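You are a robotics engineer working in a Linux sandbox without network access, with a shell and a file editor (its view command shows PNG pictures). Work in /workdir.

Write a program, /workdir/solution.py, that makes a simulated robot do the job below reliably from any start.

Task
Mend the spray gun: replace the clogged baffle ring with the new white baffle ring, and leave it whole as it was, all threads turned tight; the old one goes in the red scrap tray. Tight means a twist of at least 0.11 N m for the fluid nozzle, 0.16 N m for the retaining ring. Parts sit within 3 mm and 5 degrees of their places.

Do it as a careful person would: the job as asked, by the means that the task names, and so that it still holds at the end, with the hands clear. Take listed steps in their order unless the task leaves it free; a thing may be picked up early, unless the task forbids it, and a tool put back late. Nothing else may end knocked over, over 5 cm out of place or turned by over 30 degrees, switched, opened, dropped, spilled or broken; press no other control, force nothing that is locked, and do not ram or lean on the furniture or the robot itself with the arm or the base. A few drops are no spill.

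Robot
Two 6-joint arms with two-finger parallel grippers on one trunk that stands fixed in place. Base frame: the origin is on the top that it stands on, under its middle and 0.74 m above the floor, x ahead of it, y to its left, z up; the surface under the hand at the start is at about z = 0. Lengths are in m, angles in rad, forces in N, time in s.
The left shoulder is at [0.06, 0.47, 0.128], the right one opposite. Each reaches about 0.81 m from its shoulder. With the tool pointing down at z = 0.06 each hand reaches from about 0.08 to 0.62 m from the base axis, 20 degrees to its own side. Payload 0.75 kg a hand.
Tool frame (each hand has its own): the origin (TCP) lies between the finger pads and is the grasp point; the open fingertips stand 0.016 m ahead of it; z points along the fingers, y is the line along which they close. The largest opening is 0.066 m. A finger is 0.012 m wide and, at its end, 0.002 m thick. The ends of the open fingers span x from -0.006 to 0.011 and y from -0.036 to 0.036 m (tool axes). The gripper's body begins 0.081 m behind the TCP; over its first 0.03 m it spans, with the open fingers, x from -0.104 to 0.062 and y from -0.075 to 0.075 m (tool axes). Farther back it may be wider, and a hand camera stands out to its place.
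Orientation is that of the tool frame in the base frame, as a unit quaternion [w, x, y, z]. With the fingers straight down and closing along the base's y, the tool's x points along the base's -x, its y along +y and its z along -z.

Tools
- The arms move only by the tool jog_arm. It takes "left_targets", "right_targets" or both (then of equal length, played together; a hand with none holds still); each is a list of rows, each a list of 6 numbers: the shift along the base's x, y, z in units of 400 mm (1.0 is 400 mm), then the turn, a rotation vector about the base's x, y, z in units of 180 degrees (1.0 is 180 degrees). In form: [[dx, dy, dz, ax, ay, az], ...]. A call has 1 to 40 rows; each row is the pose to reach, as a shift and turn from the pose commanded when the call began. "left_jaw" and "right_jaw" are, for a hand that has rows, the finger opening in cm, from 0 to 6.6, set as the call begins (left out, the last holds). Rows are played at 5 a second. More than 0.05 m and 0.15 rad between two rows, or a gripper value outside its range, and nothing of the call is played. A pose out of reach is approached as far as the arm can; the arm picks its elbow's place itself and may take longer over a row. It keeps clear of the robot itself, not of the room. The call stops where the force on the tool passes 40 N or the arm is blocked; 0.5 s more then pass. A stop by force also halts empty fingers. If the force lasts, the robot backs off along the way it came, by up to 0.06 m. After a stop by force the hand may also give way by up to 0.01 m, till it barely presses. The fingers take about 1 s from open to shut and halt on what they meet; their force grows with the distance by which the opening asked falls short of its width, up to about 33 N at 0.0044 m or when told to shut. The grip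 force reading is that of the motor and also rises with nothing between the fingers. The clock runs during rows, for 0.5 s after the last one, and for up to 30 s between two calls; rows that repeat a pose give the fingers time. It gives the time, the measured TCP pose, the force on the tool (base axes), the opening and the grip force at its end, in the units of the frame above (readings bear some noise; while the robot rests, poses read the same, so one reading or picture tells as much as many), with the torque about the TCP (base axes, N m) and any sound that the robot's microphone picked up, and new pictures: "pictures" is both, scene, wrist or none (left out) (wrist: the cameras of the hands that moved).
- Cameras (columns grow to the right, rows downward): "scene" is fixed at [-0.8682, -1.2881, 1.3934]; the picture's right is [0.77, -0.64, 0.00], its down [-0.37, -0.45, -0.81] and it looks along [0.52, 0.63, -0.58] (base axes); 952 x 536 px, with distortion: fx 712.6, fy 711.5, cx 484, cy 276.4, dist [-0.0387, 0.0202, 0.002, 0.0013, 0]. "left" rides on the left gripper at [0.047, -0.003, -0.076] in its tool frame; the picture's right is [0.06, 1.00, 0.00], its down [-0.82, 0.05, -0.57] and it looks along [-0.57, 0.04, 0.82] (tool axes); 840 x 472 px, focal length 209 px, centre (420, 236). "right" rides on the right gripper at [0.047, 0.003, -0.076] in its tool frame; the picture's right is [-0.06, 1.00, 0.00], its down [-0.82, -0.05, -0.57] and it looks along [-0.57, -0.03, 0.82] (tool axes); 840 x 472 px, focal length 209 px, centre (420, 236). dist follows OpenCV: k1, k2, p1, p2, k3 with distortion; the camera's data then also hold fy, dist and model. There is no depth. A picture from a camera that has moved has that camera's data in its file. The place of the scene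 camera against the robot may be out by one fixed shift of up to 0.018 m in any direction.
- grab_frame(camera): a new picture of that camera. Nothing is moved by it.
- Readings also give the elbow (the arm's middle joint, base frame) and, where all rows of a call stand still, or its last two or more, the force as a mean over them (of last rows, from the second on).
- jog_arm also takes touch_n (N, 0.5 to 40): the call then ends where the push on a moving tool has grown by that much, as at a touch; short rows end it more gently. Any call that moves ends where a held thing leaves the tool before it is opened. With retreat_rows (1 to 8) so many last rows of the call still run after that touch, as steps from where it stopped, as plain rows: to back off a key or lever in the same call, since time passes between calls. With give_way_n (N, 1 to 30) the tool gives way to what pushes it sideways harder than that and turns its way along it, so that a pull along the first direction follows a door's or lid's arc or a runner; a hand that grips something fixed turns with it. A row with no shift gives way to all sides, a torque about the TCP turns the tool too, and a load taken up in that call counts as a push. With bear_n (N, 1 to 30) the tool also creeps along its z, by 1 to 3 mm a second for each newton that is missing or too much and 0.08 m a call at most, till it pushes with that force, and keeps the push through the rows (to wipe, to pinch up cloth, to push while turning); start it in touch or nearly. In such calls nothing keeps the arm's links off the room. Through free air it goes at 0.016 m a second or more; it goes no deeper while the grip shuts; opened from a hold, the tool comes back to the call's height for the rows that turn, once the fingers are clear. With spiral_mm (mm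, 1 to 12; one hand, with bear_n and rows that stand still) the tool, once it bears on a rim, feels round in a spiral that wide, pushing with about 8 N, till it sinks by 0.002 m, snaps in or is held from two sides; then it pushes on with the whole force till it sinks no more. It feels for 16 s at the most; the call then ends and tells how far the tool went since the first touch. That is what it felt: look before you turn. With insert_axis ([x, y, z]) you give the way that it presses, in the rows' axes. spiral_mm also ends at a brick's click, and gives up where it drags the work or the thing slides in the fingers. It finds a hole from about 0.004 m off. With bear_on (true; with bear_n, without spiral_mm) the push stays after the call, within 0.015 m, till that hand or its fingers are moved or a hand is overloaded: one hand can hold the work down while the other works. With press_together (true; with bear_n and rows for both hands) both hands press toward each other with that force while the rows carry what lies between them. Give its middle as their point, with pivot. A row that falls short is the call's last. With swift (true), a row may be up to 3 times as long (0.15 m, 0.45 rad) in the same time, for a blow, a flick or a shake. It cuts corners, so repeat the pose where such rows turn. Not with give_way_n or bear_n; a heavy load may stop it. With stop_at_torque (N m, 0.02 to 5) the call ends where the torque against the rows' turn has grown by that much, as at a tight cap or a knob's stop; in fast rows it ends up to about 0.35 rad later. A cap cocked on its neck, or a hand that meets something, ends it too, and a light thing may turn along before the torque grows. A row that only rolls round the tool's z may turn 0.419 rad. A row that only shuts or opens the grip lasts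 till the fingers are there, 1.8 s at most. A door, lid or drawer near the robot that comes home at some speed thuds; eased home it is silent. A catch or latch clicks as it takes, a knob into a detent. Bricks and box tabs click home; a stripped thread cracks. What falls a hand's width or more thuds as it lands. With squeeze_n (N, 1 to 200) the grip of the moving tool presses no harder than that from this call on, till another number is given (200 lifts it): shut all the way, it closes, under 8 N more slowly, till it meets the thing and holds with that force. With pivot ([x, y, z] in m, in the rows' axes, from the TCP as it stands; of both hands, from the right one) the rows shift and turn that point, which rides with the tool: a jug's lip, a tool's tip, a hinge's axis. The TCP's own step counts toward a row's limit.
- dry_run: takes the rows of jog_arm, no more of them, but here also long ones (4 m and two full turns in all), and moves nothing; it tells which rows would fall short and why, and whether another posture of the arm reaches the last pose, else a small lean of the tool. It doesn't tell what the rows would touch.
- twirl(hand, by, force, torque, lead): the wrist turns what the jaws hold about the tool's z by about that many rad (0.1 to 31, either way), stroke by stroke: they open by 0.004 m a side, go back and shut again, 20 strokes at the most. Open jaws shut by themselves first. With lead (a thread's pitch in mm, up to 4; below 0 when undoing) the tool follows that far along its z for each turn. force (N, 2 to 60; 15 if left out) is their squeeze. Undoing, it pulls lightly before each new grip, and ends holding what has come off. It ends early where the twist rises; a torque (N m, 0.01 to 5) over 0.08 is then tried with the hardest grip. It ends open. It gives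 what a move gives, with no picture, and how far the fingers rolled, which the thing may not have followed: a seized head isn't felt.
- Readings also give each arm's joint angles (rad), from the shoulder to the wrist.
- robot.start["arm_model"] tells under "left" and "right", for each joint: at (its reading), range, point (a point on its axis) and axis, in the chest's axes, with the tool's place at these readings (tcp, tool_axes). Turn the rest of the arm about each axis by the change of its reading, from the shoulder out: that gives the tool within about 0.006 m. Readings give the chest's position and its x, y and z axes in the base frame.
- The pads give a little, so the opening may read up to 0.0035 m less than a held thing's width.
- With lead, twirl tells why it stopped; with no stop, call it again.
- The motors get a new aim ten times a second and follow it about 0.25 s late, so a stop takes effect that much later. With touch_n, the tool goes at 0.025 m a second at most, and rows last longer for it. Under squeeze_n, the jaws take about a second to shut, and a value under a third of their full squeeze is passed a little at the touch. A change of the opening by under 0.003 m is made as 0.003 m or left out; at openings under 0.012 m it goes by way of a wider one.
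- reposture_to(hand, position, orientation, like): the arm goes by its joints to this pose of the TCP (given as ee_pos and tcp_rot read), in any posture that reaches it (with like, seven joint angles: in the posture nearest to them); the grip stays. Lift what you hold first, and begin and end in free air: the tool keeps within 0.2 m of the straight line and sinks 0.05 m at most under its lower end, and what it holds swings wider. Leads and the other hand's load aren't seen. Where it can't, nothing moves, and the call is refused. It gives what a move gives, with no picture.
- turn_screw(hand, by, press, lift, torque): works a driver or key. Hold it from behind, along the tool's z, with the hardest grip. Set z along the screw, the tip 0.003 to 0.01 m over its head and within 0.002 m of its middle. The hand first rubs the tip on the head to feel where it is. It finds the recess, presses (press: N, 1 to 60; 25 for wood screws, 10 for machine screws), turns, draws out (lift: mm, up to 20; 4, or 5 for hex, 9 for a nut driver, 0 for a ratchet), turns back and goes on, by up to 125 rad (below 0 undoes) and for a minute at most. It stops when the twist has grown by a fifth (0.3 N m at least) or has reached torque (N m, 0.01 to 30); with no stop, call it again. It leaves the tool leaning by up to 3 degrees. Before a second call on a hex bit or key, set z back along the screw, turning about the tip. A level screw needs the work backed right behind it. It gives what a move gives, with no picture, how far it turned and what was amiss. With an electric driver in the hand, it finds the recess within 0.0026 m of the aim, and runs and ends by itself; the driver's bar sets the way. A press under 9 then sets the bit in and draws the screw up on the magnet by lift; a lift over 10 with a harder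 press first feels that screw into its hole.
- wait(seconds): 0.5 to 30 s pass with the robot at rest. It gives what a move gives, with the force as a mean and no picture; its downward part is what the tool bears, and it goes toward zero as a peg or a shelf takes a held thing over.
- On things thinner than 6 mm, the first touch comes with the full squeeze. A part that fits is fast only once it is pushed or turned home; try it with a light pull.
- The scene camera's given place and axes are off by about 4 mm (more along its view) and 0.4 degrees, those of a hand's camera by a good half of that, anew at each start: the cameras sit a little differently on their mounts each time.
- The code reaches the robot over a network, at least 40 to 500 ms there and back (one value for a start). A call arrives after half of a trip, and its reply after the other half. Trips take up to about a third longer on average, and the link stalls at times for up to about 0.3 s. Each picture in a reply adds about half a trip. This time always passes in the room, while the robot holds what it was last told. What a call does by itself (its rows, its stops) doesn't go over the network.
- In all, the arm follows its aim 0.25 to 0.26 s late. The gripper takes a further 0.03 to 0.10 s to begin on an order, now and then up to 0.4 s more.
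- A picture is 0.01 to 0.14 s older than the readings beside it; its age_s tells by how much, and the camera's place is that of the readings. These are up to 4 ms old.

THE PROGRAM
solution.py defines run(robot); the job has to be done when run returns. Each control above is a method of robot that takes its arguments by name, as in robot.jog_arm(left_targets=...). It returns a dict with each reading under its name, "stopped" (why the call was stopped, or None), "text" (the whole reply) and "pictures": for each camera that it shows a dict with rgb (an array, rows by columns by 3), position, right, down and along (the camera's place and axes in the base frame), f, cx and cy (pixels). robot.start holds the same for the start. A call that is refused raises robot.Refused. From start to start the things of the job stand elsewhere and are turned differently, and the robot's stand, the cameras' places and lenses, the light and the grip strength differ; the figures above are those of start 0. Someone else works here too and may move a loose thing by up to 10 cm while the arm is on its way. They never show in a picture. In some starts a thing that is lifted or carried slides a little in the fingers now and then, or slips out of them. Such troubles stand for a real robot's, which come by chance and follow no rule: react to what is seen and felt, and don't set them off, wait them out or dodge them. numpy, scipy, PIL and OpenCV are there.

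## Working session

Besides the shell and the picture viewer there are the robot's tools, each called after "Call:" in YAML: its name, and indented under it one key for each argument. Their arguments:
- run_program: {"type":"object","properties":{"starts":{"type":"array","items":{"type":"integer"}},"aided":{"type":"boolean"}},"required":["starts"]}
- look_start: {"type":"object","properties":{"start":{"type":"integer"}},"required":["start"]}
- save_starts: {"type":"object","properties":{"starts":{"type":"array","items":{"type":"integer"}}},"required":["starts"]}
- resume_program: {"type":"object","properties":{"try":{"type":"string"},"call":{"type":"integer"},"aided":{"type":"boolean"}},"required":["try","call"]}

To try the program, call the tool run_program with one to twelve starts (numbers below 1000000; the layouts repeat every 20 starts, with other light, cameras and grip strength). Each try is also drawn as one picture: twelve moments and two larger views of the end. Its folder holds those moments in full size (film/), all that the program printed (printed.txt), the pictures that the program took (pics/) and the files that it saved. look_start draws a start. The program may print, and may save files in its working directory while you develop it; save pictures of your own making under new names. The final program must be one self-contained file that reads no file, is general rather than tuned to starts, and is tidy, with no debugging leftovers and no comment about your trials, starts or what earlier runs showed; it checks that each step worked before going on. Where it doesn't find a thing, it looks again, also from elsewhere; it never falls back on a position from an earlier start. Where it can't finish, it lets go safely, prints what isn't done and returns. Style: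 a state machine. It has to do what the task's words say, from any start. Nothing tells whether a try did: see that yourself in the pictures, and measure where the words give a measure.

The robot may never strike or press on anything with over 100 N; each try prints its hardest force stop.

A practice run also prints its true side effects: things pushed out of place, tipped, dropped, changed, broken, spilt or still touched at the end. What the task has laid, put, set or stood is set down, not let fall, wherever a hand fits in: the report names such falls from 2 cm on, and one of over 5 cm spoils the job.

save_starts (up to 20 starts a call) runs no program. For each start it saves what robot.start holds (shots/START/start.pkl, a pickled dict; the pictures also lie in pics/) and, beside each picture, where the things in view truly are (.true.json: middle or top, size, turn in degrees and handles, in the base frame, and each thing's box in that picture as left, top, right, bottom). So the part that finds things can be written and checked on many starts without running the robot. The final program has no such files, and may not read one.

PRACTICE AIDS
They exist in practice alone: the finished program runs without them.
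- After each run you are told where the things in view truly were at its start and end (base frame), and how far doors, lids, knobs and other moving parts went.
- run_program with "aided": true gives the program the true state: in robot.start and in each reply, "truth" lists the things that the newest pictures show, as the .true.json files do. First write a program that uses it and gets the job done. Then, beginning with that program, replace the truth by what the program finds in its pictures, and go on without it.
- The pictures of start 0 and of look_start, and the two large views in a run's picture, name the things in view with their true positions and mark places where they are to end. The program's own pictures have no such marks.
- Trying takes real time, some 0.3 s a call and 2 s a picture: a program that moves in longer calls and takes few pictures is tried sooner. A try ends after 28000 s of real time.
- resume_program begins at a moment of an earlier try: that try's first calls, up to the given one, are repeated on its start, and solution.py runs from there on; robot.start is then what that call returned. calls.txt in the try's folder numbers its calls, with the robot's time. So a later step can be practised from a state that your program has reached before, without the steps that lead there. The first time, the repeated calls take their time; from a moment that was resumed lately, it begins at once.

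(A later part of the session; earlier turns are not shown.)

```bash
cd /workdir && cat src/10_geometry.py src/20_vision.py
```

```text
import itertools

import cv2
import numpy as np
from scipy.spatial import ConvexHull
from scipy.spatial.transform import Rotation

MM = 0.001
DEG = np.pi / 180
UP = np.array([0.0, 0.0, 1.0])


# ---------------------------------------------------------------- geometry

def rot(vector):
    return Rotation.from_rotvec(vector).as_matrix()


def rotvec(matrix):
    return Rotation.from_matrix(matrix).as_rotvec()


def unit(vector):
    return vector / (np.linalg.norm(vector, axis=-1, keepdims=True) + 1e-12)


def ramp(x, low, high):
    return np.clip((x - low) / (high - low), 0, 1)


def wrap(angle, period=2 * np.pi):
    return (angle + period / 2) % period - period / 2


def downward(heading, lean=0.0):
    """Tool orientation with the fingers down, swung forward by `lean`, turned about the vertical."""
    return rot(UP * heading) @ rot([0, -lean, 0]) @ np.diag([-1.0, 1.0, -1.0])


class Pose:
    """A rigid transform; calling it maps points."""

    def __init__(self, R=None, t=(0, 0, 0)):
        self.R = np.eye(3) if R is None else np.array(R, float)
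        self.t = np.array(t, float)

    @staticmethod
    def upright(x, y, z=0.0, yaw=0.0):
        return Pose(rot(UP * yaw), [x, y, z])

    def __matmul__(self, other):
        return Pose(self.R @ other.R, self.R @ other.t + self.t)

    def __call__(self, points):
        return np.asarray(points) @ self.R.T + self.t

    def inv(self):
        return Pose(self.R.T, -self.R.T @ self.t)

    def shifted(self, shift):
        return Pose(self.R, self.t + shift)

    def nudged(self, twist):
        """Turned about its own origin by twist[:3], shifted by twist[3:]."""
        return Pose(rot(twist[:3]) @ self.R, self.t + twist[3:])

    def twist_from(self, other):
        return np.r_[rotvec(self.R @ other.R.T), self.t - other.t]

    @property
    def yaw(self):
        return np.arctan2(-self.R[0, 1], self.R[1, 1])

    @property
    def tilt(self):
        return np.arccos(min(1.0, abs(self.R[2, 2])))


# ------------------------------------------------------------------ solids
# A solid gives points on its outline as seen from an eye (with their tangents and a point
# inside), and tells which other points it hides. Sizes are given in millimetres.

class Box:
    """A box with rounded edges."""

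    def __init__(self, x, y, z, colour=None, radius=0.0, spacing=6.0):
        self.low, self.high = np.sort([x, y, z], axis=1).T * MM
        self.colour, self.radius = colour, radius * MM
        self.middle = (self.low + self.high) / 2
        half = (self.high - self.low) / 2 - self.radius
        points, tangents, across = [], [], []
        for axis in range(3):
            count = int(2 * half[axis] / (spacing * MM))
            first, second = np.eye(3)[(axis + 1) % 3], np.eye(3)[(axis + 2) % 3]
            for a, b in [(1, 1), (1, -1), (-1, 1), (-1, -1)]:
                for along in (np.arange(count) + 0.5) / max(count, 1) * 2 - 1:
                    points.append(self.middle + half * (np.eye(3)[axis] * along + a * first + b * second))
                    tangents.append(np.eye(3)[axis])
                    across.append([a * first, b * second])
        self.points, self.tangents, self.across = map(np.array, (points, tangents, across))

    def outline(self, eye):
        view = np.einsum('nij,nj->ni', self.across, eye - self.points)
        sine = np.minimum(self.radius / (np.linalg.norm(view, axis=1, keepdims=True) + 1e-9), 1)
        view = unit(view)
        side = np.sign(view[:, :1] - view[:, 1:]) * view[:, ::-1] * [-1, 1]
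        normal = sine * view + np.sqrt(1 - sine ** 2) * side
        seen = normal.min(axis=1) >= 0
        points = self.points + self.radius * np.einsum('ni,nij->nj', normal, self.across)
        return points[seen], self.tangents[seen], np.tile(self.middle, (seen.sum(), 1))

    def hides(self, eye, points):
        ray = points - eye + 1e-9
        grow = 0.8 * MM - 0.3 * self.radius
        a, b = (self.low - grow - eye) / ray, (self.high + grow - eye) / ray
        return blocks(ray, np.minimum(a, b).max(axis=1), np.maximum(a, b).min(axis=1))


class Basin(Box):
    """A box that is open at the top."""

    def hides(self, eye, points):
        return np.zeros(len(points), bool)


class Drum:
    """A cylinder about the z axis. `rims` names what of it gives a dependable edge: the far or near
    half of its top rim, the rim of a bore, the near half of its bottom rim, its sides."""

    def __init__(self, radius, z, colour=None, rims='far near', count=48):
        self.radius, (self.bottom, self.top) = radius * MM, np.array(z) * MM
        self.colour, self.rims = colour, rims.split()
        angles = np.arange(count) * 2 * np.pi / count
        self.out = np.c_[np.cos(angles), np.sin(angles), np.zeros(count)]
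        self.hull = np.vstack([self.out * self.radius + UP * z for z in (self.bottom, self.top)])

    def outline(self, eye):
        facing = self.out @ eye > self.radius
        parts = []
        for name, z, seen, inside in [('far', self.top, ~facing, 0), ('near', self.top, facing, 0),
                                      ('bore', self.top, facing | ~facing, 2), ('bottom', self.bottom, facing, 0)]:
            if name in self.rims:
                rim = self.out[seen] * self.radius
                parts.append((rim + UP * z, np.cross(UP, self.out[seen]), rim * inside + UP * z))
        distance = np.hypot(eye[0], eye[1])
        if 'sides' in self.rims and distance > 1.3 * self.radius:
            heights = np.arange(self.bottom + 2 * MM, self.top - MM, 3 * MM)[:, None] * UP
            for sign in (-1, 1):
                angle = np.arctan2(eye[1], eye[0]) + sign * np.arccos(self.radius / distance)
                foot = self.radius * np.array([np.cos(angle), np.sin(angle), 0])
                parts.append((foot + heights, np.tile(UP, (len(heights), 1)), heights))
        return tuple(np.vstack(column) for column in zip(*parts))

    def hides(self, eye, points):
        ray = points - eye + 1e-9
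        grow = 0.6 * MM
        a, b = (ray[:, :2] ** 2).sum(axis=1), ray[:, :2] @ eye[:2]
        square = b * b - a * (eye[:2] @ eye[:2] - (self.radius + grow) ** 2)
        root = np.sqrt(np.maximum(square, 0))
        low, high = (self.bottom - grow - eye[2]) / ray[:, 2], (self.top + grow - eye[2]) / ray[:, 2]
        return (square > 0) & blocks(ray, np.maximum((-b - root) / a, np.minimum(low, high)),
                                     np.minimum((-b + root) / a, np.maximum(low, high)))


class Holes:
    """Eight dark holes in a circle on a level face."""

    colour = 'hole'

    def __init__(self, circle, radius, z):
        angles = np.arange(8) * np.pi / 4
        out = np.c_[np.cos(angles), np.sin(angles), np.zeros(8)]
        self.middles = np.repeat(out * circle + UP * z, 8, axis=0) * MM
        self.hull = self.middles + np.tile(out, (8, 1)) * radius * MM

    def outline(self, eye):
        return self.hull, np.cross(UP, unit(self.hull - self.middles)), self.middles

    def hides(self, eye, points):
        return np.zeros(len(points), bool)


class Wedge:
    """A block that tapers in x from its foot to its top; all its edges in sight count."""

    colour = 'metal'

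    def __init__(self, foot, top, y, z):
        corners = np.array([[a, b, height] for height, x in zip(z, (foot, top)) for a in x for b in y]) * MM
        self.middle, self.hull = corners.mean(axis=0), corners
        self.planes = np.unique(ConvexHull(corners).equations.round(9), axis=0)
        on = abs(np.c_[corners, np.ones(8)] @ self.planes.T) < 1e-7
        points, tangents, faces = [], [], []
        for a, b in itertools.combinations(range(8), 2):
            edge = corners[b] - corners[a]
            if (on[a] & on[b]).sum() == 2 and np.linalg.norm(edge) > 4 * MM:
                for share in (0.2, 0.4, 0.6, 0.8):
                    points.append(corners[a] + share * edge)
                    tangents.append(unit(edge))
                    faces.append(on[a] & on[b])
        self.points, self.tangents, self.faces = map(np.array, (points, tangents, faces))

    def outline(self, eye):
        seen = (self.faces & (self.planes @ np.r_[eye, 1] > 0)).any(axis=1)
        return self.points[seen], self.tangents[seen], np.tile(self.middle, (seen.sum(), 1))

    def hides(self, eye, points):
        ray = points - eye
        slope = ray @ self.planes[:, :3].T + 1e-12
        crossing = (0.6 * MM - self.planes @ np.r_[eye, 1]) / slope
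        return blocks(ray, np.where(slope < 0, crossing, -9).max(axis=1), np.where(slope > 0, crossing, 9).min(axis=1))


class Finger:
    """The three straight edges of a fingertip as the hand camera sees them, in the tool frame."""

    CORNERS = np.array([[14.9, 17.0, -20], [8.05, 0.4, 16.2], [-1.8, 0.0, 15.3], [-14.8, 3.6, -19.7]]) * MM
    colour = 'dark'

    def __init__(self, side, gap):
        self.corners = (self.CORNERS + [0, gap / 2, 0]) * [1, side, 1]

    def outline(self, eye):
        points, tangents = [], []
        for i, shares in enumerate([np.linspace(.1, .93, 14), np.linspace(.25, .75, 4), np.linspace(.07, .95, 14)]):
            edge = self.corners[i + 1] - self.corners[i]
            points.append(self.corners[i] + shares[:, None] * edge)
            tangents.append(np.tile(unit(edge), (len(shares), 1)))
        points = np.vstack(points)
        return points, np.vstack(tangents), np.tile(self.corners.mean(axis=0), (len(points), 1))

    def hides(self, eye, points):
        return np.zeros(len(points), bool)


class Blind:
    """A solid that only hides others."""

    colour = None

    def __init__(self, solid):
        self.hides = solid.hides


def blocks(ray, enter, leave):
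    return (enter < leave) & (leave > 0) & (enter < 1 - 2.5 * MM / np.linalg.norm(ray, axis=1))


class Body:
    """Solids at a pose. `slack` is how far a fit may expect it to be from its prior: turn (3), shift (3)."""

    def __init__(self, solids, pose, slack=(0,) * 6):
        self.solids, self.pose, self.slack = solids, pose, np.array(slack, float)
        self.prior = None
        self.support = self.edges = 0.0

    def seen(self, share, least):
        """Whether the last fit found enough of its outline."""
        return self.support > max(share * self.edges, least)

    def shadow(self):
        return Body([Blind(solid) for solid in self.solids], self.pose)


def slack(tilt=0.0, yaw=0.0, xy=0.0, z=0.0):
    return np.array([tilt * DEG, tilt * DEG, yaw * DEG, xy * MM, xy * MM, z * MM])


def grid(reach, step):
    """All twists within a reach, a step apart."""
    axes = [np.arange(-round(r / s), round(r / s) + 1) * s if r else [0.0] for r, s in zip(reach, step)]
    return np.stack(np.meshgrid(*axes), axis=-1).reshape(-1, 6)


# ------------------------------------------------------------------ vision

COARSE, MEDIUM, FINE = [16, 12, 10, 8, 6, 4, 3, 2, 2], [8, 6, 4, 3, 2, 2], [3, 3, 2, 2]     # pixels, fit by fit


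class View:
    """A hand camera's picture, with maps of how much each pixel looks like each material."""

    TABLE = (-0.05, -0.12)      # log(red / green), log(blue / green) of the bench top

    def __init__(self, picture):
        self.rgb = np.asarray(picture['rgb'])
        self.focal = np.array([picture['f'], picture.get('fy', picture['f'])])
        self.centre = np.array([picture['cx'], picture['cy']]) - 0.5
        if 'dist' in picture:
            matrix = np.array([[self.focal[0], 0, self.centre[0]], [0, self.focal[1], self.centre[1]], [0, 0, 1]])
            self.rgb = cv2.undistort(self.rgb, matrix, np.asarray(picture['dist'], float))
        self.size = np.array(self.rgb.shape[1::-1])
        image = cv2.GaussianBlur(self.rgb.astype(np.float32), (0, 0), 0.6)
        red, blue = self.chroma(image)
        bench = ((abs(red - self.TABLE[0]) < 0.075) & (abs(blue - self.TABLE[1]) < 0.1)
                 & (image[..., 1] > 60) & (image[..., 1] < 235))
        if bench.mean() > 0.03:
            cast = [self.TABLE[0] - np.median(red[bench]), 0, self.TABLE[1] - np.median(blue[bench])]
            image *= np.exp(cast).astype(np.float32)
        self.image = image
        self.red, self.blue = self.chroma(image)
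        self.maps = {}
        self.covered = np.zeros(self.rgb.shape[:2], np.uint8)

    @staticmethod
    def chroma(image):
        logs = np.log(image + 8)
        return logs[..., 0] - logs[..., 1], logs[..., 2] - logs[..., 1]

    def material(self, name):
        if name not in self.maps:
            red, blue, light = self.red, self.blue, self.image.max(axis=2)
            self.maps[name] = {
                'vice': lambda: ramp(blue, -0.02, 0.2) * ramp(red, -0.75, -0.45),
                'ring': lambda: ramp(-red, 0.25, 0.5) * ramp(blue, -0.15, 0.05),
                'brass': lambda: ramp(-blue, 0.25, 0.6) * ramp(red, -0.25, -0.05) * ramp(-blue - 1.5 * red, -0.1, 0.15),
                'wood': lambda: ramp(red - blue, 0.15, 0.42) * ramp(-red, -0.5, -0.35),
                'red': lambda: ramp(red, 0.15, 0.5) * ramp(blue + 0.5 * red, -0.1, 0.1),
                'white': lambda: ramp(blue, -0.27, -0.12) * ramp(-abs(red), -0.2, -0.1) * ramp(light, 110, 170),
                'dark': lambda: ramp(-light, -110, -60),
            }[name]().astype(np.float32)
        return self.maps[name]

    def project(self, points):
        """Pixels of points in the camera frame."""
        return points[..., :2] / np.maximum(points[..., 2:], 1e-3) * self.focal + self.centre

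    def on_level(self, camera, pixels, z):
        """Where the rays through the pixels meet the height z, and whether they go down to it."""
        pixels = np.atleast_2d(pixels)
        rays = np.c_[(pixels - self.centre) / self.focal, np.ones(len(pixels))] @ camera.R.T
        return camera.t + rays * ((z - camera.t[2]) / np.minimum(rays[:, 2:], -1e-3)), rays[:, 2] < -0.1

    @staticmethod
    def sample(image, pixels):
        pixels = pixels.astype(np.float32)
        return cv2.remap(image, pixels[..., 0], pixels[..., 1], cv2.INTER_LINEAR, borderMode=cv2.BORDER_REPLICATE)

    def change(self, image, pixels, way):
        return self.sample(image, pixels - way) - self.sample(image, pixels + way)

    def cover_fingers(self, mount, gap):
        for side in (-1, 1):
            a, b, c, d = self.project(mount.inv()(Finger(side, gap).corners))
            far = [[self.centre[0] + side * 2000, a[1] - 25], a + [0, -12]]
            outline = np.array(far + [a, b, c, c + 4 * (d - c), [self.centre[0] + side * 2000, 2000]])
            cv2.fillPoly(self.covered, [outline.astype(np.int32)], 1)
        self.covered = cv2.dilate(self.covered, np.ones((5, 5), np.uint8))

    def cover(self, camera, body):
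        pixels = self.project(camera.inv()(body.pose(np.vstack([solid.hull for solid in body.solids]))))
        outline = cv2.convexHull(pixels.round().astype(np.int32))
        cv2.fillConvexPoly(self.covered, outline, 1)
        cv2.polylines(self.covered, [outline], True, 1, 7)

    def find_edges(self, pixels, normals, colour, reach):
        """Along each outward normal: how far off the material ends, and how surely (0 to 1).
        Shiny metal has no colour of its own: any sharp step close by is taken for its edge."""
        steps = np.arange(-reach - 4, reach + 4.01, 0.5)
        lines = pixels[:, None] + steps[:, None] * normals[:, None]
        sideways = (normals[:, ::-1] * [-1, 1])[:, None]
        shade = sum(self.sample(self.image, lines + k * sideways) for k in (-1, 0, 1)) / 3
        inner = np.arange(8, len(steps) - 8)
        if colour == 'metal':
            drop = np.linalg.norm(shade[:, inner - 2] - shade[:, inner + 2], axis=2)
            drop = drop / (drop + 20) * (reach <= 4)
        elif colour == 'hole':
            drop = np.maximum((shade[:, inner + 2] - shade[:, inner - 2]).sum(axis=2), 0)
            drop = drop / (drop + 35) * (reach <= 4)
        else:
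            share = sum(self.sample(self.material(colour), lines + k * sideways) for k in (-1, 0, 1)) / 3
            drop = sum(share[:, inner - k] - share[:, inner + k] for k in (2, 3, 4)) / 3
        best = np.argmax(drop - 0.25 * (steps[inner] / reach) ** 2, axis=1)
        rows, window = np.arange(len(pixels)), np.arange(-5, 6)
        shade = shade[rows[:, None], inner[best][:, None] + window]
        step = shade[:, 1:3].mean(axis=1) - shade[:, -3:-1].mean(axis=1)
        slope = np.einsum('nkc,nc->nk', shade[:, :-2] - shade[:, 2:], unit(step))
        slope = np.maximum(slope - 0.4 * slope.max(axis=1, keepdims=True), 0) + 1e-9
        offsets = steps[inner[best]] + 0.5 * (slope @ window[1:-1]) / slope.sum(axis=1)
        return offsets, ramp(drop[rows, best], 0.2, 0.6) * ramp(np.linalg.norm(step, axis=1), 8, 35)

    def outlines(self, camera, bodies):
        """The outline points in sight, as (body, colour, points, pixels, outward normals)."""
        pieces = []
        for body in bodies:
            eye = body.pose.inv()(camera.t)
            for solid in body.solids:
                if solid.colour:
                    points, tangents, inside = solid.outline(eye)
                    pieces.append((body, solid, body.pose(points), tangents @ body.pose.R.T, body.pose(inside)))
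        if not pieces:
            return []
        points, tangents, inside = (np.vstack([piece[k] for piece in pieces]) for k in (2, 3, 4))
        owner = np.repeat(np.arange(len(pieces)), [len(piece[2]) for piece in pieces])
        to_camera = camera.inv()
        pixels = self.project(to_camera(points))
        normals = unit(self.project(to_camera(points + 1e-4 * tangents)) - pixels)[:, ::-1] * [-1, 1]
        normals *= np.sign(((pixels - self.project(to_camera(inside))) * normals).sum(axis=1))[:, None]
        seen = ((to_camera(points)[:, 2] > 0.02) & (pixels > 4).all(axis=1) & (pixels < self.size - 5).all(axis=1)
                & (abs((unit(points - camera.t) * tangents).sum(axis=1)) < 0.97))
        seen[seen] = self.covered[tuple(np.round(pixels[seen]).astype(int).T[::-1])] == 0
        for body in bodies:
            local = body.pose.inv()
            eye, others = local(camera.t), local(points)
            for solid in body.solids:
                own = np.array([piece[0] is body and piece[1] is solid for piece in pieces])[owner]
                seen &= own | ~solid.hides(eye, others)
        chosen = [seen & (owner == k) for k in range(len(pieces))]
        return [(piece[0], piece[1].colour, points[c], pixels[c], normals[c])
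                for piece, c in zip(pieces, chosen) if c.any()]

    def edginess(self, pixels, normals, colour, span):
        """How much the material seems to end at each pixel, across the given normals."""
        if colour == 'metal':
            across, along = (np.linalg.norm(self.change(self.image, pixels, span * way), axis=-1)
                             for way in (normals, normals[:, ::-1] * [-1, 1]))
            score = (across - along) / (across + along + 10 * span)
        elif colour == 'hole':
            rise = -self.change(self.image, pixels, span * normals).sum(axis=-1)
            score = rise / (abs(rise) + 35 * span)
        else:
            score = self.change(self.material(colour), pixels, (span + 0.5) * normals)
        return score * (self.sample(self.covered, pixels) == 0) * ((pixels > 0) & (pixels < self.size)).all(axis=-1)

    def search(self, camera, bodies, reach, step, others=(), span=1.0):
        """The twist about the first body's origin that best lays the bodies' outlines on the
        picture's edges, and its score."""
        twists, origin = grid(reach, step), bodies[0].pose.t
        turns = Rotation.from_rotvec(twists[:, :3]).as_matrix()
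        score, count = np.zeros(len(twists)), 10
        for owner, colour, points, _, normals in self.outlines(camera, [*bodies, *others]):
            if owner in bodies:
                moved = (points - origin) @ turns.transpose(0, 2, 1) + origin + twists[:, None, 3:]
                score += self.edginess(self.project(camera.inv()(moved)), normals, colour, span).sum(axis=1)
                count += len(points)
        score = score / count - 0.02 * ((twists / np.maximum(reach, 1e-9)) ** 2).sum(axis=1)
        return twists[score.argmax()], score.max()

    def fit(self, tool, mount, tool_slack, bodies, reaches, start=None):
        """Lay the bodies' outlines on the picture's edges by moving the tool and the bodies within
        their slack. Returns the tool's pose; updates each body's pose and support."""
        slacks = np.concatenate([tool_slack] + [body.slack for body in bodies])
        priors = [tool] + [body.prior or body.pose for body in bodies]
        tool = start or tool
        for reach in reaches:
            camera = tool @ mount
            hessian, gradient = np.eye(len(slacks)), np.zeros(len(slacks))
            for body in bodies:
                body.support = body.edges = 0.0
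            for body, colour, points, pixels, normals in self.outlines(camera, bodies):
                offsets, trust = self.find_edges(pixels, normals, colour, reach)
                body.support += (trust * (abs(offsets) < 1.2)).sum()
                body.edges += len(offsets)
                depth = camera.inv()(points)[:, 2:]
                pull = np.c_[normals * self.focal, -((pixels - self.centre) * normals).sum(axis=1)] / depth @ camera.R.T
                jacobian = np.zeros((len(points), len(slacks)))
                jacobian[:, :6] = -np.c_[np.cross(points - tool.t, pull), pull]
                column = 6 * (1 + bodies.index(body))
                jacobian[:, column:column + 6] = np.c_[np.cross(points - body.pose.t, pull), pull]
                jacobian *= slacks
                spread = max(0.5, reach / 3)
                weights = trust / (spread ** 2 + offsets ** 2)
                hessian += jacobian.T @ (jacobian * weights[:, None])
                gradient += jacobian.T @ (weights * offsets)
            poses = [tool] + [body.pose for body in bodies]
            drift = np.concatenate([pose.twist_from(prior) for pose, prior in zip(poses, priors)])
            step = np.linalg.solve(hessian, gradient - drift / np.maximum(slacks, 1e-6) * (slacks > 0)) * slacks
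            tool = tool.nudged(step[:6])
            for body, twist in zip(bodies, step[6:].reshape(-1, 6)):
                body.pose = body.pose.nudged(twist)
        return tool

    def blobs(self, camera, colour, z, least=12):
        """The patches of a material, largest first, as points at the height z."""
        mask = ((self.material(colour) > 0.6) & (self.covered == 0)).astype(np.uint8)
        count, labels, stats, _ = cv2.connectedComponentsWithStats(cv2.morphologyEx(mask, cv2.MORPH_OPEN, np.ones((2, 2))))
        found = []
        for label in sorted(range(1, count), key=lambda k: -stats[k, cv2.CC_STAT_AREA])[:20]:
            if stats[label, cv2.CC_STAT_AREA] >= least:
                points, below = self.on_level(camera, np.argwhere(labels == label)[:, ::-1], z)
                if below.all():
                    found.append(points)
        return found
```

```bash
cd /workdir && cat src/30_models.py src/40_arm.py
```

```text
# ------------------------------------------------------------------ things
# The gun's frame stands on the bench under the spray axis, with x away from the grip.
# A part's frame is at the middle of its underside.

class Station:
    """A thing on the bench that a hand takes its bearings from. It is looked for around patches
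    of a colour that lie at `mark` in its frame, and looks the same after a turn by `period`."""

    def __init__(self, name, solids, colour, mark, period, floor):
        self.name, self.solids, self.colour, self.period = name, solids, colour, period
        self.mark, self.floor = np.array(mark) * MM, floor * MM


class Part:
    """A part of the gun's head. In millimetres: its width between the pads; how far the fingertips
    stay above its underside; the heights of that underside on the gun where it is home, where it
    rests before it is screwed on, and where it clears all; and its place along the board."""

    def __init__(self, name, colour, solids, width, tip, home, rest, clear, spot=0, tight=0.0, period=0):
        self.name, self.colour, self.solids, self.tight, self.period = name, colour, solids, tight, period * DEG
        self.width, self.tip, self.home, self.rest, self.clear, self.spot = (
            np.array([width, tip, home, rest, clear, spot]) * MM)
        self.radius = solids[0].radius
        self.height = max(solid.hull[:, 2].max() for solid in solids)

    def grasp(self, lean=0.0, across=3 * MM):
        """The tool's pose in the part's frame; the part's axis crosses the pads at x = `across`."""
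        R = downward(0, lean)
        corner = max((x * MM - across) * np.sin(lean) for x in (-1.8, 8.1))
        return Pose(R, UP * (self.tip + 5 * MM * np.cos(lean) + corner) - R @ [across, 0, 11 * MM])


GUN = Station('spray gun', [
    Box((-128.3, 40.1), (-50, 50), (0, 9.5), 'vice', 3),
    Box((-114.2, -51.1), (15.4, 38.4), (8, 82.7), 'vice', 3.1), Box((-114.2, -51.1), (-15.4, -38.4), (8, 82.7), 'vice', 3.1),
    Box((-114, -49), (-15, 15), (60, 85)), Box((-150, 0), (-11, 11), (60, 90)), Box((-90, 0), (-8, 8), (100, 112)),
    Box((0, 40), (-10, 10), (40, 125)), Box((-112, -52), (-66, -58), (45, 55)), Drum(14, (12, 130))],
    'vice', (-55, 0, 30), 2 * np.pi, 9.5)
BOARD = Station('parts board', [Box((-110, 110), (-60, 60), (0, 8), 'wood', spacing=8)], 'wood', (0, 0, 8), np.pi, 8)
TRAY = Station('scrap tray', [Basin((-65, 65), (-50, 50), (0, 28), 'red', 3)], 'red', (0, 0, 20), np.pi, 4)
POST = [Drum(18.2, (132, 144.6)), Drum(4.5, (145, 162)), Drum(4.04, (160, 165.1), 'metal', count=16)]
NECK = [Drum(18.2, (132, 144.6), 'metal')] + POST[1:]          # its rim is dependable only where it is bare
PIN = np.array([-75, 20, 14.5]) * MM                            # where the spare baffle sits on the board

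BAFFLE = [Drum(16.5, (0, 8.4), 'metal', 'far'), Drum(5.04, (7, 8.4), 'metal', 'bore', 20), Holes(11.5, 1.7, 8.4)]
RING = Part('retaining ring', 'ring', [Drum(23.4, (0, 24), 'ring'), Drum(14.17, (23, 24), 'ring', 'bore')],
            45.2, 5, 137, 142, 194, 82, tight=0.16)
CAP = Part('air cap', 'brass',
           [Drum(16.2, (0, 2.5), 'brass', 'bottom'), Drum(13.65, (2, 27.1), 'brass', 'far'),
            Drum(3.3, (26, 27.1), 'metal', 'bore', 16), Wedge((7.3, 13.1), (10.5, 12.9), (-3.8, 3.8), (27.1, 37.8)),
            Wedge((-7.3, -13.1), (-10.5, -12.9), (-3.8, 3.8), (27.1, 37.8))],
           27, 11, 153.4, 153.4, 184, 33, period=180)
NOZZLE = Part('fluid nozzle', 'steel',
              [Drum(9.8, (0, 13.2), 'metal', 'far near bottom', 32), Drum(6, (13, 18)),
               Drum(1.97, (20, 27.8), 'metal', count=16)], 18.5, 3, 153.4, 159, 168, -20, tight=0.11)
OLD_BAFFLE = Part('clogged baffle ring', 'green', BAFFLE, 32, 2.3, 145, 145, 168, period=45)
NEW_BAFFLE = Part('white baffle ring', 'white', list(BAFFLE), 32, 2.3, 145, 145, 168, period=45)

MOUNTS = {'right': Pose(rot([-0.4683, -0.4975, 1.5752]), [0.047, 0.003, -0.076]),
          'left': Pose(rot([-0.4903, -0.4607, 1.4596]), [0.047, -0.003, -0.076])}


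# --------------------------------------------------------------------- arm

class Trouble(Exception):
    """A step did not work."""


class Arm:
    """One arm, moved in joint space so that each joint's friction and sag can be allowed for."""

    JOINTS = [0, 1, 3, 4, 5, 6]
    STICTION = np.array([3.5, 12, 8, 3.5, 4.5, 4]) * 1e-3      # how far the aim leads a moving joint
    SCATTER = np.array([2, 4, 4, 2, 2.5, 2]) * 1e-3            # how well a joint that moves can be placed
    TOLERANCE = np.array([0.6 * DEG, 0.6 * DEG, 1.0 * DEG, 0.4 * MM, 0.4 * MM, 1.5 * MM])
    WRIST_STIFFNESS = 9.5                                       # N m per rad
    SUBSETS = [np.array(s) for s in itertools.product([False, True], repeat=6)]

    def __init__(self, robot, side):
        self.robot, self.side = robot, side
        model, chest = robot.start['arm_model'][side], np.array(robot.start['chest position'])
        self.rest, self.limits, points, axes = (np.array(model[key], float)[self.JOINTS]
                                                for key in ('at', 'range', 'point', 'axis'))
        self.points, self.axes = points + chest, unit(axes)
        self.shoulder = self.points[1]
        self.rest_pose = Pose(Rotation.from_matrix(np.array(model['tool_axes']).T).as_matrix(), model['tcp'] + chest)
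        self.error = np.zeros(6)                                # from the pose that is read to the true one
        self.sag = np.array([0, -16, -9, 0, 0, 0]) * 1e-3
        self.take(robot.start)
        self.command, self.aim = Pose(downward(0), self.read.t), self.joints + self.sag

    def take(self, reply):
        self.joints = np.array(reply[self.side + '_joint angles'])[self.JOINTS]
        self.gap = reply[self.side + '_finger_gap']
        self.torque = np.array(reply[self.side + '_wrist_torque'])
        self.read = self.forward(self.joints)[0]

    @property
    def pose(self):
        return self.read.nudged(self.error)

    def forward(self, joints):
        pose, axes, points = Pose(), [], []
        for angle, point, axis in zip(joints - self.rest, self.points, self.axes):
            axes.append(pose.R @ axis)
            points.append(pose(point))
            turn = rot(axis * angle)
            pose = pose @ Pose(turn, point - turn @ point)
        pose = pose @ self.rest_pose
        return pose, np.c_[axes, np.cross(axes, pose.t - np.array(points))].T

    def solve(self, pose, joints):
        """The joint readings at a true pose, next to the given ones; None where it is out of reach."""
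        goal = Pose(rot(-self.error[:3]) @ pose.R, pose.t - self.error[3:])
        for _ in range(25):
            there, jacobian = self.forward(joints)
            miss = goal.twist_from(there)
            if np.linalg.norm(miss) < 1e-5:
                joints = wrap(joints)
                inside = (joints > self.limits[:, 0] + 0.03) & (joints < self.limits[:, 1] - 0.03)
                return joints if inside.all() and joints[2] > 0.4 else None
            step = np.linalg.solve(jacobian.T @ jacobian + 1e-6 * np.eye(6), jacobian.T @ miss)
            joints = joints + step / max(1, abs(step).max() / 0.3)
        return None

    def reach(self, pose):
        """The joint readings at a true pose, in the elbow-up posture."""
        x, y, _ = pose.t - self.shoulder
        azimuth = np.arctan2(y, x)
        return self.solve(pose, np.array([azimuth, 0.2, 1.2, 0, 1.7, wrap(azimuth - pose.yaw)]))

    def anchor(self, pose):
        """Go to a pose in free air by an absolute order, so that the commanded pose is known."""
        x, y, z, w = Rotation.from_matrix(pose.R).as_quat()
        self.take(self.robot.reposture_to(hand=self.side, position=pose.t.tolist(), orientation=[w, x, y, z]))
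        self.command, self.aim = pose, self.solve(pose.nudged(self.error), self.joints)

    def play(self, aims, jaw=None, **options):
        """Send joint aims as rows."""
        if jaw is not None:
            options[self.side + '_jaw'] = float(jaw * 100)
        for first in range(0, len(aims), 40):
            poses = [self.forward(aim)[0] for aim in aims[first:first + 40]]
            twists = [pose.twist_from(self.command) for pose in poses]
            rows = [np.r_[twist[3:] / 0.4, twist[:3] / np.pi].tolist() for twist in twists]
            reply = self.robot.jog_arm(**{self.side + '_targets': rows}, **options)
            self.take(reply)
            self.command, self.aim = poses[-1], aims[first:first + 40][-1]
            if reply['stopped']:
                self.command, self.aim = self.read, self.joints
                raise Trouble(f'the {self.side} arm was stopped: {reply["stopped"]}')

    def follow(self, path, learn=0.25):
        """Run through joint positions, each joint's aim leading by its friction; end relaxed."""
        path = np.array(path)
        lead = np.clip(np.diff(path, axis=0, prepend=[self.joints]) / 1e-4, -1, 1) * self.STICTION
        aims = list(path + self.sag + lead)
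        self.play(aims + [aims[-1]] * 2 + [path[-1] + self.sag])
        self.sag += learn * np.clip(path[-1] - self.joints, -0.015, 0.015)

    def glide(self, target, pace=25 * MM):
        """Move along a straight line; the wrist rolls the way that its range allows."""
        start, end, path = self.pose.t, self.reach(target), []
        if end is not None:
            count = int(max(np.linalg.norm(target.t - start) / pace, abs(end - self.joints).max() / 0.09)) + 1
            for share in np.arange(1, count + 1) / count:
                joints = self.joints + share * (end - self.joints)
                turned = self.forward(joints)[0].nudged(self.error).R
                path.append(self.solve(Pose(turned, start + share * (target.t - start)), joints))
        if end is None or any(joints is None for joints in path):
            raise Trouble(f'the {self.side} arm cannot reach {target.t.round(3)}')
        self.follow(path)

    def miss(self, target):
        """How many tolerances the tool is from a pose."""
        return np.linalg.norm(target.twist_from(self.pose) / self.TOLERANCE)

    def trim(self, target, learn=0.25):
        """Make a small move with just those joints that promise the closest result."""
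        jacobian = self.forward(self.joints)[1] / self.TOLERANCE[:, None]
        wanted = target.twist_from(self.pose) / self.TOLERANCE
        options = []
        for subset in self.SUBSETS:
            step = np.zeros(6)
            step[subset] = np.linalg.lstsq(jacobian[:, subset], wanted, rcond=None)[0]
            cost = ((wanted - jacobian @ step) ** 2).sum() + ((jacobian * self.SCATTER * subset) ** 2).sum()
            options.append((cost, step))
        step = min(options, key=lambda option: option[0])[1]
        count = 2 + int(np.linalg.norm(wanted[3:] * self.TOLERANCE[3:]) / (3 * MM))
        if step.any():
            self.follow([self.joints + step * (k + 1) / count for k in range(count)], learn)
        return step.any()

    def settle(self, target, within=1.2, tries=6):
        """Trim until the tool is within so many tolerances of a pose."""
        if np.linalg.norm(target.t - self.pose.t) > 12 * MM or self.miss(target) > 40:
            self.glide(target)
        for _ in range(tries):
            if self.miss(target) < within or not self.trim(target):
                break

    def roll(self, angle, press=0.0):
        """Turn the wrist alone (positive is clockwise from above), aiming `press` lower."""
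        down = np.linalg.solve(self.forward(self.joints)[1], [0, 0, 0, 0, 0, -press])
        count = int(abs(angle) / 0.14) + 1
        aims = [self.aim + down + np.eye(6)[5] * angle * (k + 1) / count for k in range(count)]
        self.play(aims)

    def effort(self):
        """The wrist's clockwise twist, friction included: by its motor, and by how far it trails its aim."""
        return (self.torque[2] + self.WRIST_STIFFNESS * (self.aim[5] - self.joints[5] - 0.004)) / 2

    def jaws(self, gap, squeeze=None):
        """Open to a gap, or shut with a force, holding still."""
        options = {'squeeze_n': squeeze} if squeeze else {}
        self.play([self.aim] * 6, jaw=gap, **options)
```

```bash
cd /workdir && cat src/45_eye.py src/50_shop.py
```

```text
class Hand(Arm):
    """An arm with its camera. The arm's readings are off by an amount that depends on its posture,
    so the hand keeps its corrections station by station."""

    def __init__(self, robot, side):
        super().__init__(robot, side)
        self.mount = MOUNTS[side]
        self.station, self.corrections = None, {}
        self.bearing = self.error                               # the error at the last thorough look
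        self.held = None                                        # a body in the tool frame

    @property
    def camera(self):
        return self.pose @ self.mount

    def switch(self, station):
        self.corrections[self.station] = self.error, self.sag.copy()
        self.station = station
        self.error, self.sag = self.corrections.get(station, (self.error, self.sag))

    def view(self):
        """A new picture, with the fingers and what they hold measured and covered."""
        view = View(self.robot.grab_frame(camera=self.side)['pictures'][self.side])
        view.cover_fingers(self.mount, self.gap)
        if self.held:
            self.measure_held(view)
            view.cover(self.mount, self.held)
        return view

    def calibrate(self):
        """Find how the camera sits on its mount from the outline of the open fingers."""
        view = self.view()
        view.covered[:] = 0
        fingers = Body([Finger(1, self.gap), Finger(-1, self.gap)], Pose())
        mount = view.fit(MOUNTS[self.side], Pose(), slack(0.15, 0.15, 2, 3), [fingers], COARSE)
        if fingers.seen(0.5, 20):
            self.mount = mount
        return fingers.seen(0.5, 20)

    def hold(self, solids, pose):
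        """Note that the fingers have shut on a thing that stood at a pose."""
        inside = self.pose.inv() @ pose
        inside = inside.nudged(np.r_[-np.arctan2(inside.R[1, 2], -inside.R[2, 2]), 0, 0, 0, -inside.t[1], 0])
        self.held = Body(solids, inside, [0, 1.5 * DEG, 2 * DEG, 1.5 * MM, 0.4 * MM, 1.2 * MM])
        self.held.prior = inside

    def measure_held(self, view):
        """Follow the held part as it settles between the pads; where it fits badly, see if it has slid."""
        step = np.array([1, 3 * DEG, 1, 0.6 * MM, 1, 1 * MM])

        def fitted(steps, prior):
            twist, _ = view.search(self.mount, [self.held], steps * step, step)
            body = Body(self.held.solids, self.held.pose.nudged(twist), self.held.slack)
            body.prior = prior or body.pose
            view.fit(Pose(), self.mount, slack(), [body], FINE)
            return body

        settled = fitted(np.array([0, 0, 0, 3, 0, 1]), self.held.prior)
        if not settled.seen(0.7, 15):
            slid = fitted(np.array([0, 7, 0, 10, 0, 10]), None)
            if slid.seen(0.55, 1.2 * settled.support + 4):
                settled = slid
        if settled.seen(0.4, 12):
            self.held = settled

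    def locate(self, view, station, known=None):
        """Look for a station all over a picture. Gives its pose or None, and corrects the tool's tilt and height."""
        self.error = self.error * [1, 1, 0, 0, 0, 1]
        guesses, fits = [], []
        for patch in view.blobs(self.camera, station.colour, station.mark[2], 150)[:4]:
            centre = np.median(patch, axis=0)
            if -0.1 < centre[0] < 0.47 and abs(centre[1]) < 0.55:
                for yaw in np.arange(0, station.period, 10 * DEG):
                    body = Body(station.solids, Pose.upright(*centre - rot(UP * yaw) @ station.mark, yaw))
                    twist, score = view.search(self.camera, [body], slack(xy=48), slack(xy=6), span=4.5)
                    guesses.append((score, body.pose.nudged(twist)))
        guesses = [pose for _, pose in sorted(guesses, key=lambda guess: -guess[0])[:6]]
        play = slack(2, 0, 0, 6)
        for pose in guesses + ([known] if known else []):
            body = Body(station.solids, pose, slack(0, 10, 40))
            body.pose = pose.nudged(view.search(self.camera, [body], slack(0, 6, 16), slack(0, 2, 2), span=2)[0])
            tool = view.fit(self.pose, self.mount, play, [body], MEDIUM if pose is known else COARSE[2:])
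            surprise = ((tool.twist_from(self.pose) / (play + 1e-3)) ** 2).sum()
            if body.seen(0.38, 25):
                fits.append((body.support - 0.4 * body.edges - 2 * surprise + 5 * (pose is known), body.pose, tool))
        if not fits:
            return None
        _, pose, tool = max(fits, key=lambda fit: fit[0])
        self.error = self.bearing = tool.twist_from(self.read)
        return pose


# ---------------------------------------------------------------- workshop

PLAY = {FINE[0]: slack(0.15, 0.3, 1, 1), MEDIUM[0]: slack(1, 1, 3, 3), COARSE[0]: slack(3, 2, 12, 6)}


class Workshop:
    """The two hands, what is known of the things on the bench, and how to look at them."""

    CRUISE = 0.235
    LOOKOUTS = [(0.18, 0.12, 0), (0.18, 0.3, 0), (0.32, 0.2, 0), (0.2, 0.0, 60), (0.25, 0.25, 90), (0.1, 0.25, 0)]

    def __init__(self, robot):
        self.robot = robot
        self.right, self.left = self.hands = Hand(robot, 'right'), Hand(robot, 'left')
        self.bodies = {}            # station or part: its body
        self.places = {}            # part: the station that it is at, or the hand that holds it

    def parts_at(self, place):
        return [part for part in self.places if self.places[part] is place]

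    def note(self, part, place, pose):
        self.places[part], self.bodies[part] = place, Body(part.solids, pose)

    def on_gun(self, z, yaw=0.0):
        return self.bodies[GUN].pose @ Pose.upright(0, 0, z, yaw)

    # -- looking

    def sight(self, hand, station):
        """Take a picture and place the station by it, with all that is on it."""
        known = self.bodies[station].pose if station in self.bodies else None
        pose = hand.locate(hand.view(), station, known)
        if pose and known:
            pose = Pose.upright(*pose.t, known.yaw + wrap(pose.yaw - known.yaw, station.period))
            for part in self.parts_at(station):
                self.bodies[part].pose = pose @ known.inv() @ self.bodies[part].pose
        if pose:
            self.bodies[station] = Body(station.solids, pose)
        return pose is not None

    def lookouts(self, hand):
        """Take the hand to one place after another from which it sees its side of the bench."""
        mirror = 1 if hand is self.left else -1
        self.retire(self.left if hand is self.right else self.right)
        for x, y, heading in self.LOOKOUTS:
            pose = Pose(downward(-mirror * heading * DEG), [x, mirror * y, 0.27])
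            if hand.reach(pose) is not None:
                hand.glide(pose)
                yield

    def find(self, hand, station):
        """Look for a station from where the hand is, then from elsewhere."""
        if not any(self.sight(hand, station) for _ in itertools.chain([None], self.lookouts(hand))):
            raise Trouble(f'the {station.name} is not to be seen')

    def look(self, hand, focus=None, reaches=MEDIUM):
        """Correct the hand's pose against its station; measure the part in focus and tell if it is seen."""
        view, station = hand.view(), hand.station
        base, target = self.bodies[station], [self.bodies[focus]] if focus else []
        parts = self.parts_at(station)
        others = [self.bodies[part] for part in parts if part is not focus]
        if station is GUN:
            others.insert(0, Body(POST if parts else NECK, base.pose))
        else:
            others = [body.shadow() for body in others]
        fixed, veil = [base] + others, [body.shadow() for body in target]

        def fitted(bodies, schedule, start):
            prior = hand.read.nudged(hand.bearing) if reaches is FINE else hand.pose
            return view.fit(prior, hand.mount, PLAY[reaches[0]], bodies, schedule, start)

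        if reaches is FINE:
            tool = fitted(fixed + veil, FINE, hand.pose)
        else:
            options = []
            for start in (hand.pose, fitted([base] + [body.shadow() for body in others] + veil, reaches, hand.pose)):
                if station is GUN:
                    start = self.centre_head(view, start, hand.mount, others + target, reaches is COARSE)
                tool = fitted(fixed + (target if station is GUN else veil), MEDIUM[2:], start)
                options.append((sum(body.support for body in fixed + target) - 2 * len(options), base.seen(0.3, 10), tool))
            _, steady, tool = max(options, key=lambda option: option[0])
            if not steady:
                raise Trouble(f'the {station.name} is not where it was')
        seen = False
        if focus:
            body, before = target[0], target[0].pose
            self.aim_at(view, tool @ hand.mount, focus, fixed, reaches is FINE)
            closer = fitted(fixed + target, FINE, tool)
            seen, body.slack, body.prior = body.seen(0.4, 12), slack(), None
            tool, body.pose = (closer, body.pose) if seen else (tool, before)
        hand.error = tool.twist_from(hand.read)
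        if reaches is not FINE:
            hand.bearing = hand.error
        return seen

    @staticmethod
    def centre_head(view, tool, mount, head, wide):
        """The vice alone leaves the tilt in doubt: swing the tool about its foot till the head fits too."""
        for reach, step, span in [(slack(7, z=6), slack(0.4, z=3), 2)] * wide + [(slack(1.2), slack(0.2), 1)]:
            twist, score = view.search(tool @ mount, head, reach, step, span=span)
            if score > 0.2:
                tool = head[0].pose @ head[0].pose.nudged(twist).inv() @ tool
        return tool

    def aim_at(self, view, camera, part, others, fine):
        """Give a part its slack, and bring its outline close to where the picture shows it."""
        body, turn = self.bodies[part], bool(part.period) * (6 if fine else 21)
        if self.places[part] is GUN:
            body.pose = body.prior = Pose.upright(*self.on_gun(body.pose.t[2]).t, body.pose.yaw)
            body.slack = slack(0.5, turn, 0.2, 0.7 if fine else 2)
            reach = slack(0, turn, 0.5, 1.5 if fine else 6)
        else:
            body.slack = slack(0, turn, 3, 0.3)
            reach = slack(0, turn, 2 if fine else 8, 0)
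        twist, _ = view.search(camera, [body], reach, slack(1, 3, 0.5, 0.5), others)
        body.pose = body.pose.nudged(twist)

    def watch(self, hand, part, reaches=MEDIUM):
        """Look, and insist on seeing the part."""
        if not self.look(hand, part, reaches) and not self.look(hand, part, COARSE):
            raise Trouble(f'the {part.name} is not where it was')

    # -- getting about

    def rise(self, hand):
        """Go straight up, out of harm's way, as far as the arm reaches."""
        for z in np.arange(self.CRUISE, hand.pose.t[2] + 0.015, -0.01):
            target = Pose(hand.pose.R, [*hand.pose.t[:2], z])
            joints = hand.reach(target)
            if joints is not None and joints[2] > 0.55:
                return hand.glide(target)

    def retire(self, hand):
        """Take a hand to its own side of the bench."""
        home = hand.shoulder * [0, 0.9, 0] + [0.25, 0, 0.29]
        if np.linalg.norm(hand.pose.t - home) > 0.04:
            self.rise(hand)
            hand.switch(None)
            hand.glide(Pose(downward(0), home))

    def visit(self, hand, station, vantage):
        """Go to the pose `vantage()` over a station, and take bearings there."""
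        if hand.station is not station:
            if station is GUN:
                self.retire(self.left if hand is self.right else self.right)
            self.rise(hand)
            hand.switch(station)
        elif np.linalg.norm((vantage().t - hand.pose.t)[:2]) > 0.01:
            self.rise(hand)
        for _ in range(3):
            hand.glide(vantage())
            self.find(hand, station)
            if np.linalg.norm(vantage().t - hand.pose.t) < 0.035:
                return
        raise Trouble(f'the {hand.side} hand does not get over the {station.name}')

    def ease(self, hand, pose):
        """What speaks against a tool pose: a stretched elbow or a wrist near its stops. Infinite out of reach."""
        joints = hand.reach(pose)
        if joints is None:
            return np.inf
        return 10 * (max(0, 0.8 - joints[2]) + max(0, abs(joints[5]) - 2.6) + max(0, joints[4] - 2.05))

    def strain_at_gun(self, hand, pose):
        """`ease`, and how badly the camera sees the vice: it is best seen to one side of the hand."""
        aslant = abs(wrap(pose.yaw - self.bodies[GUN].pose.yaw - np.pi))
        return self.ease(hand, pose) + abs(aslant - 90 * DEG) / (45 * DEG)

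    def stance(self, hand, part):
        """The heading and the least lean with which a hand works on a part at the gun."""
        best = (np.inf,)
        for lean in np.array([0, 8, -8, 16, -16, 24, -24, 32, -32, 40, -40]) * DEG:
            for heading in np.arange(0, 360, 15) * DEG if best[0] > abs(lean) / (8 * DEG) else []:
                pose = Pose(downward(heading, lean), self.on_gun(part.clear + 0.04).t)
                best = min(best, (self.strain_at_gun(hand, pose) + abs(lean) / (8 * DEG), heading, lean))
        if best[0] == np.inf:
            raise Trouble(f'the gun is out of reach for the {hand.side} arm')
        return best[1:]

    def visit_gun(self, hand, part):
        self.visit(hand, GUN, lambda: Pose(downward(*self.stance(hand, part)), self.on_gun(part.clear + 0.04).t))

    def crowding(self, pose, part):
        """How far the gripper at a pose cuts into a margin around the gun and the other parts."""
        half = part.width / 2 / MM + 7
        probes = [[3, half, 14, 4], [2, half + 6, -4, 10], [0, half + 14, -22, 16], [0, 65, -95, 15], [50, 0, -85, 20],
                  [-92, 0, -97, 16], [-55, 0, -97, 16]]
        probes = np.array(probes + [[x, -y, z, r] for x, y, z, r in probes[:4]]) * MM
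        points = pose(probes[:, :3])
        gun = self.bodies[GUN].pose
        posts = [(gun([x * MM, 0, top * MM]), radius * MM)
                 for x, top, radius in [(0, 191, 25), (22, 125, 22), (-40, 112, 20), (-82, 112, 50), (-130, 95, 22)]]
        posts += [(self.bodies[other].pose([0, 0, other.height]), other.radius)
                  for other, place in self.places.items() if other is not part and place in (BOARD, TRAY)]
        clear = min((np.maximum(np.linalg.norm((points - top)[:, :2], axis=1) - radius, points[:, 2] - top[2])
                     - probes[:, 3]).min() for top, radius in posts)
        return max(0, 12 * MM - clear) / (3 * MM)
```

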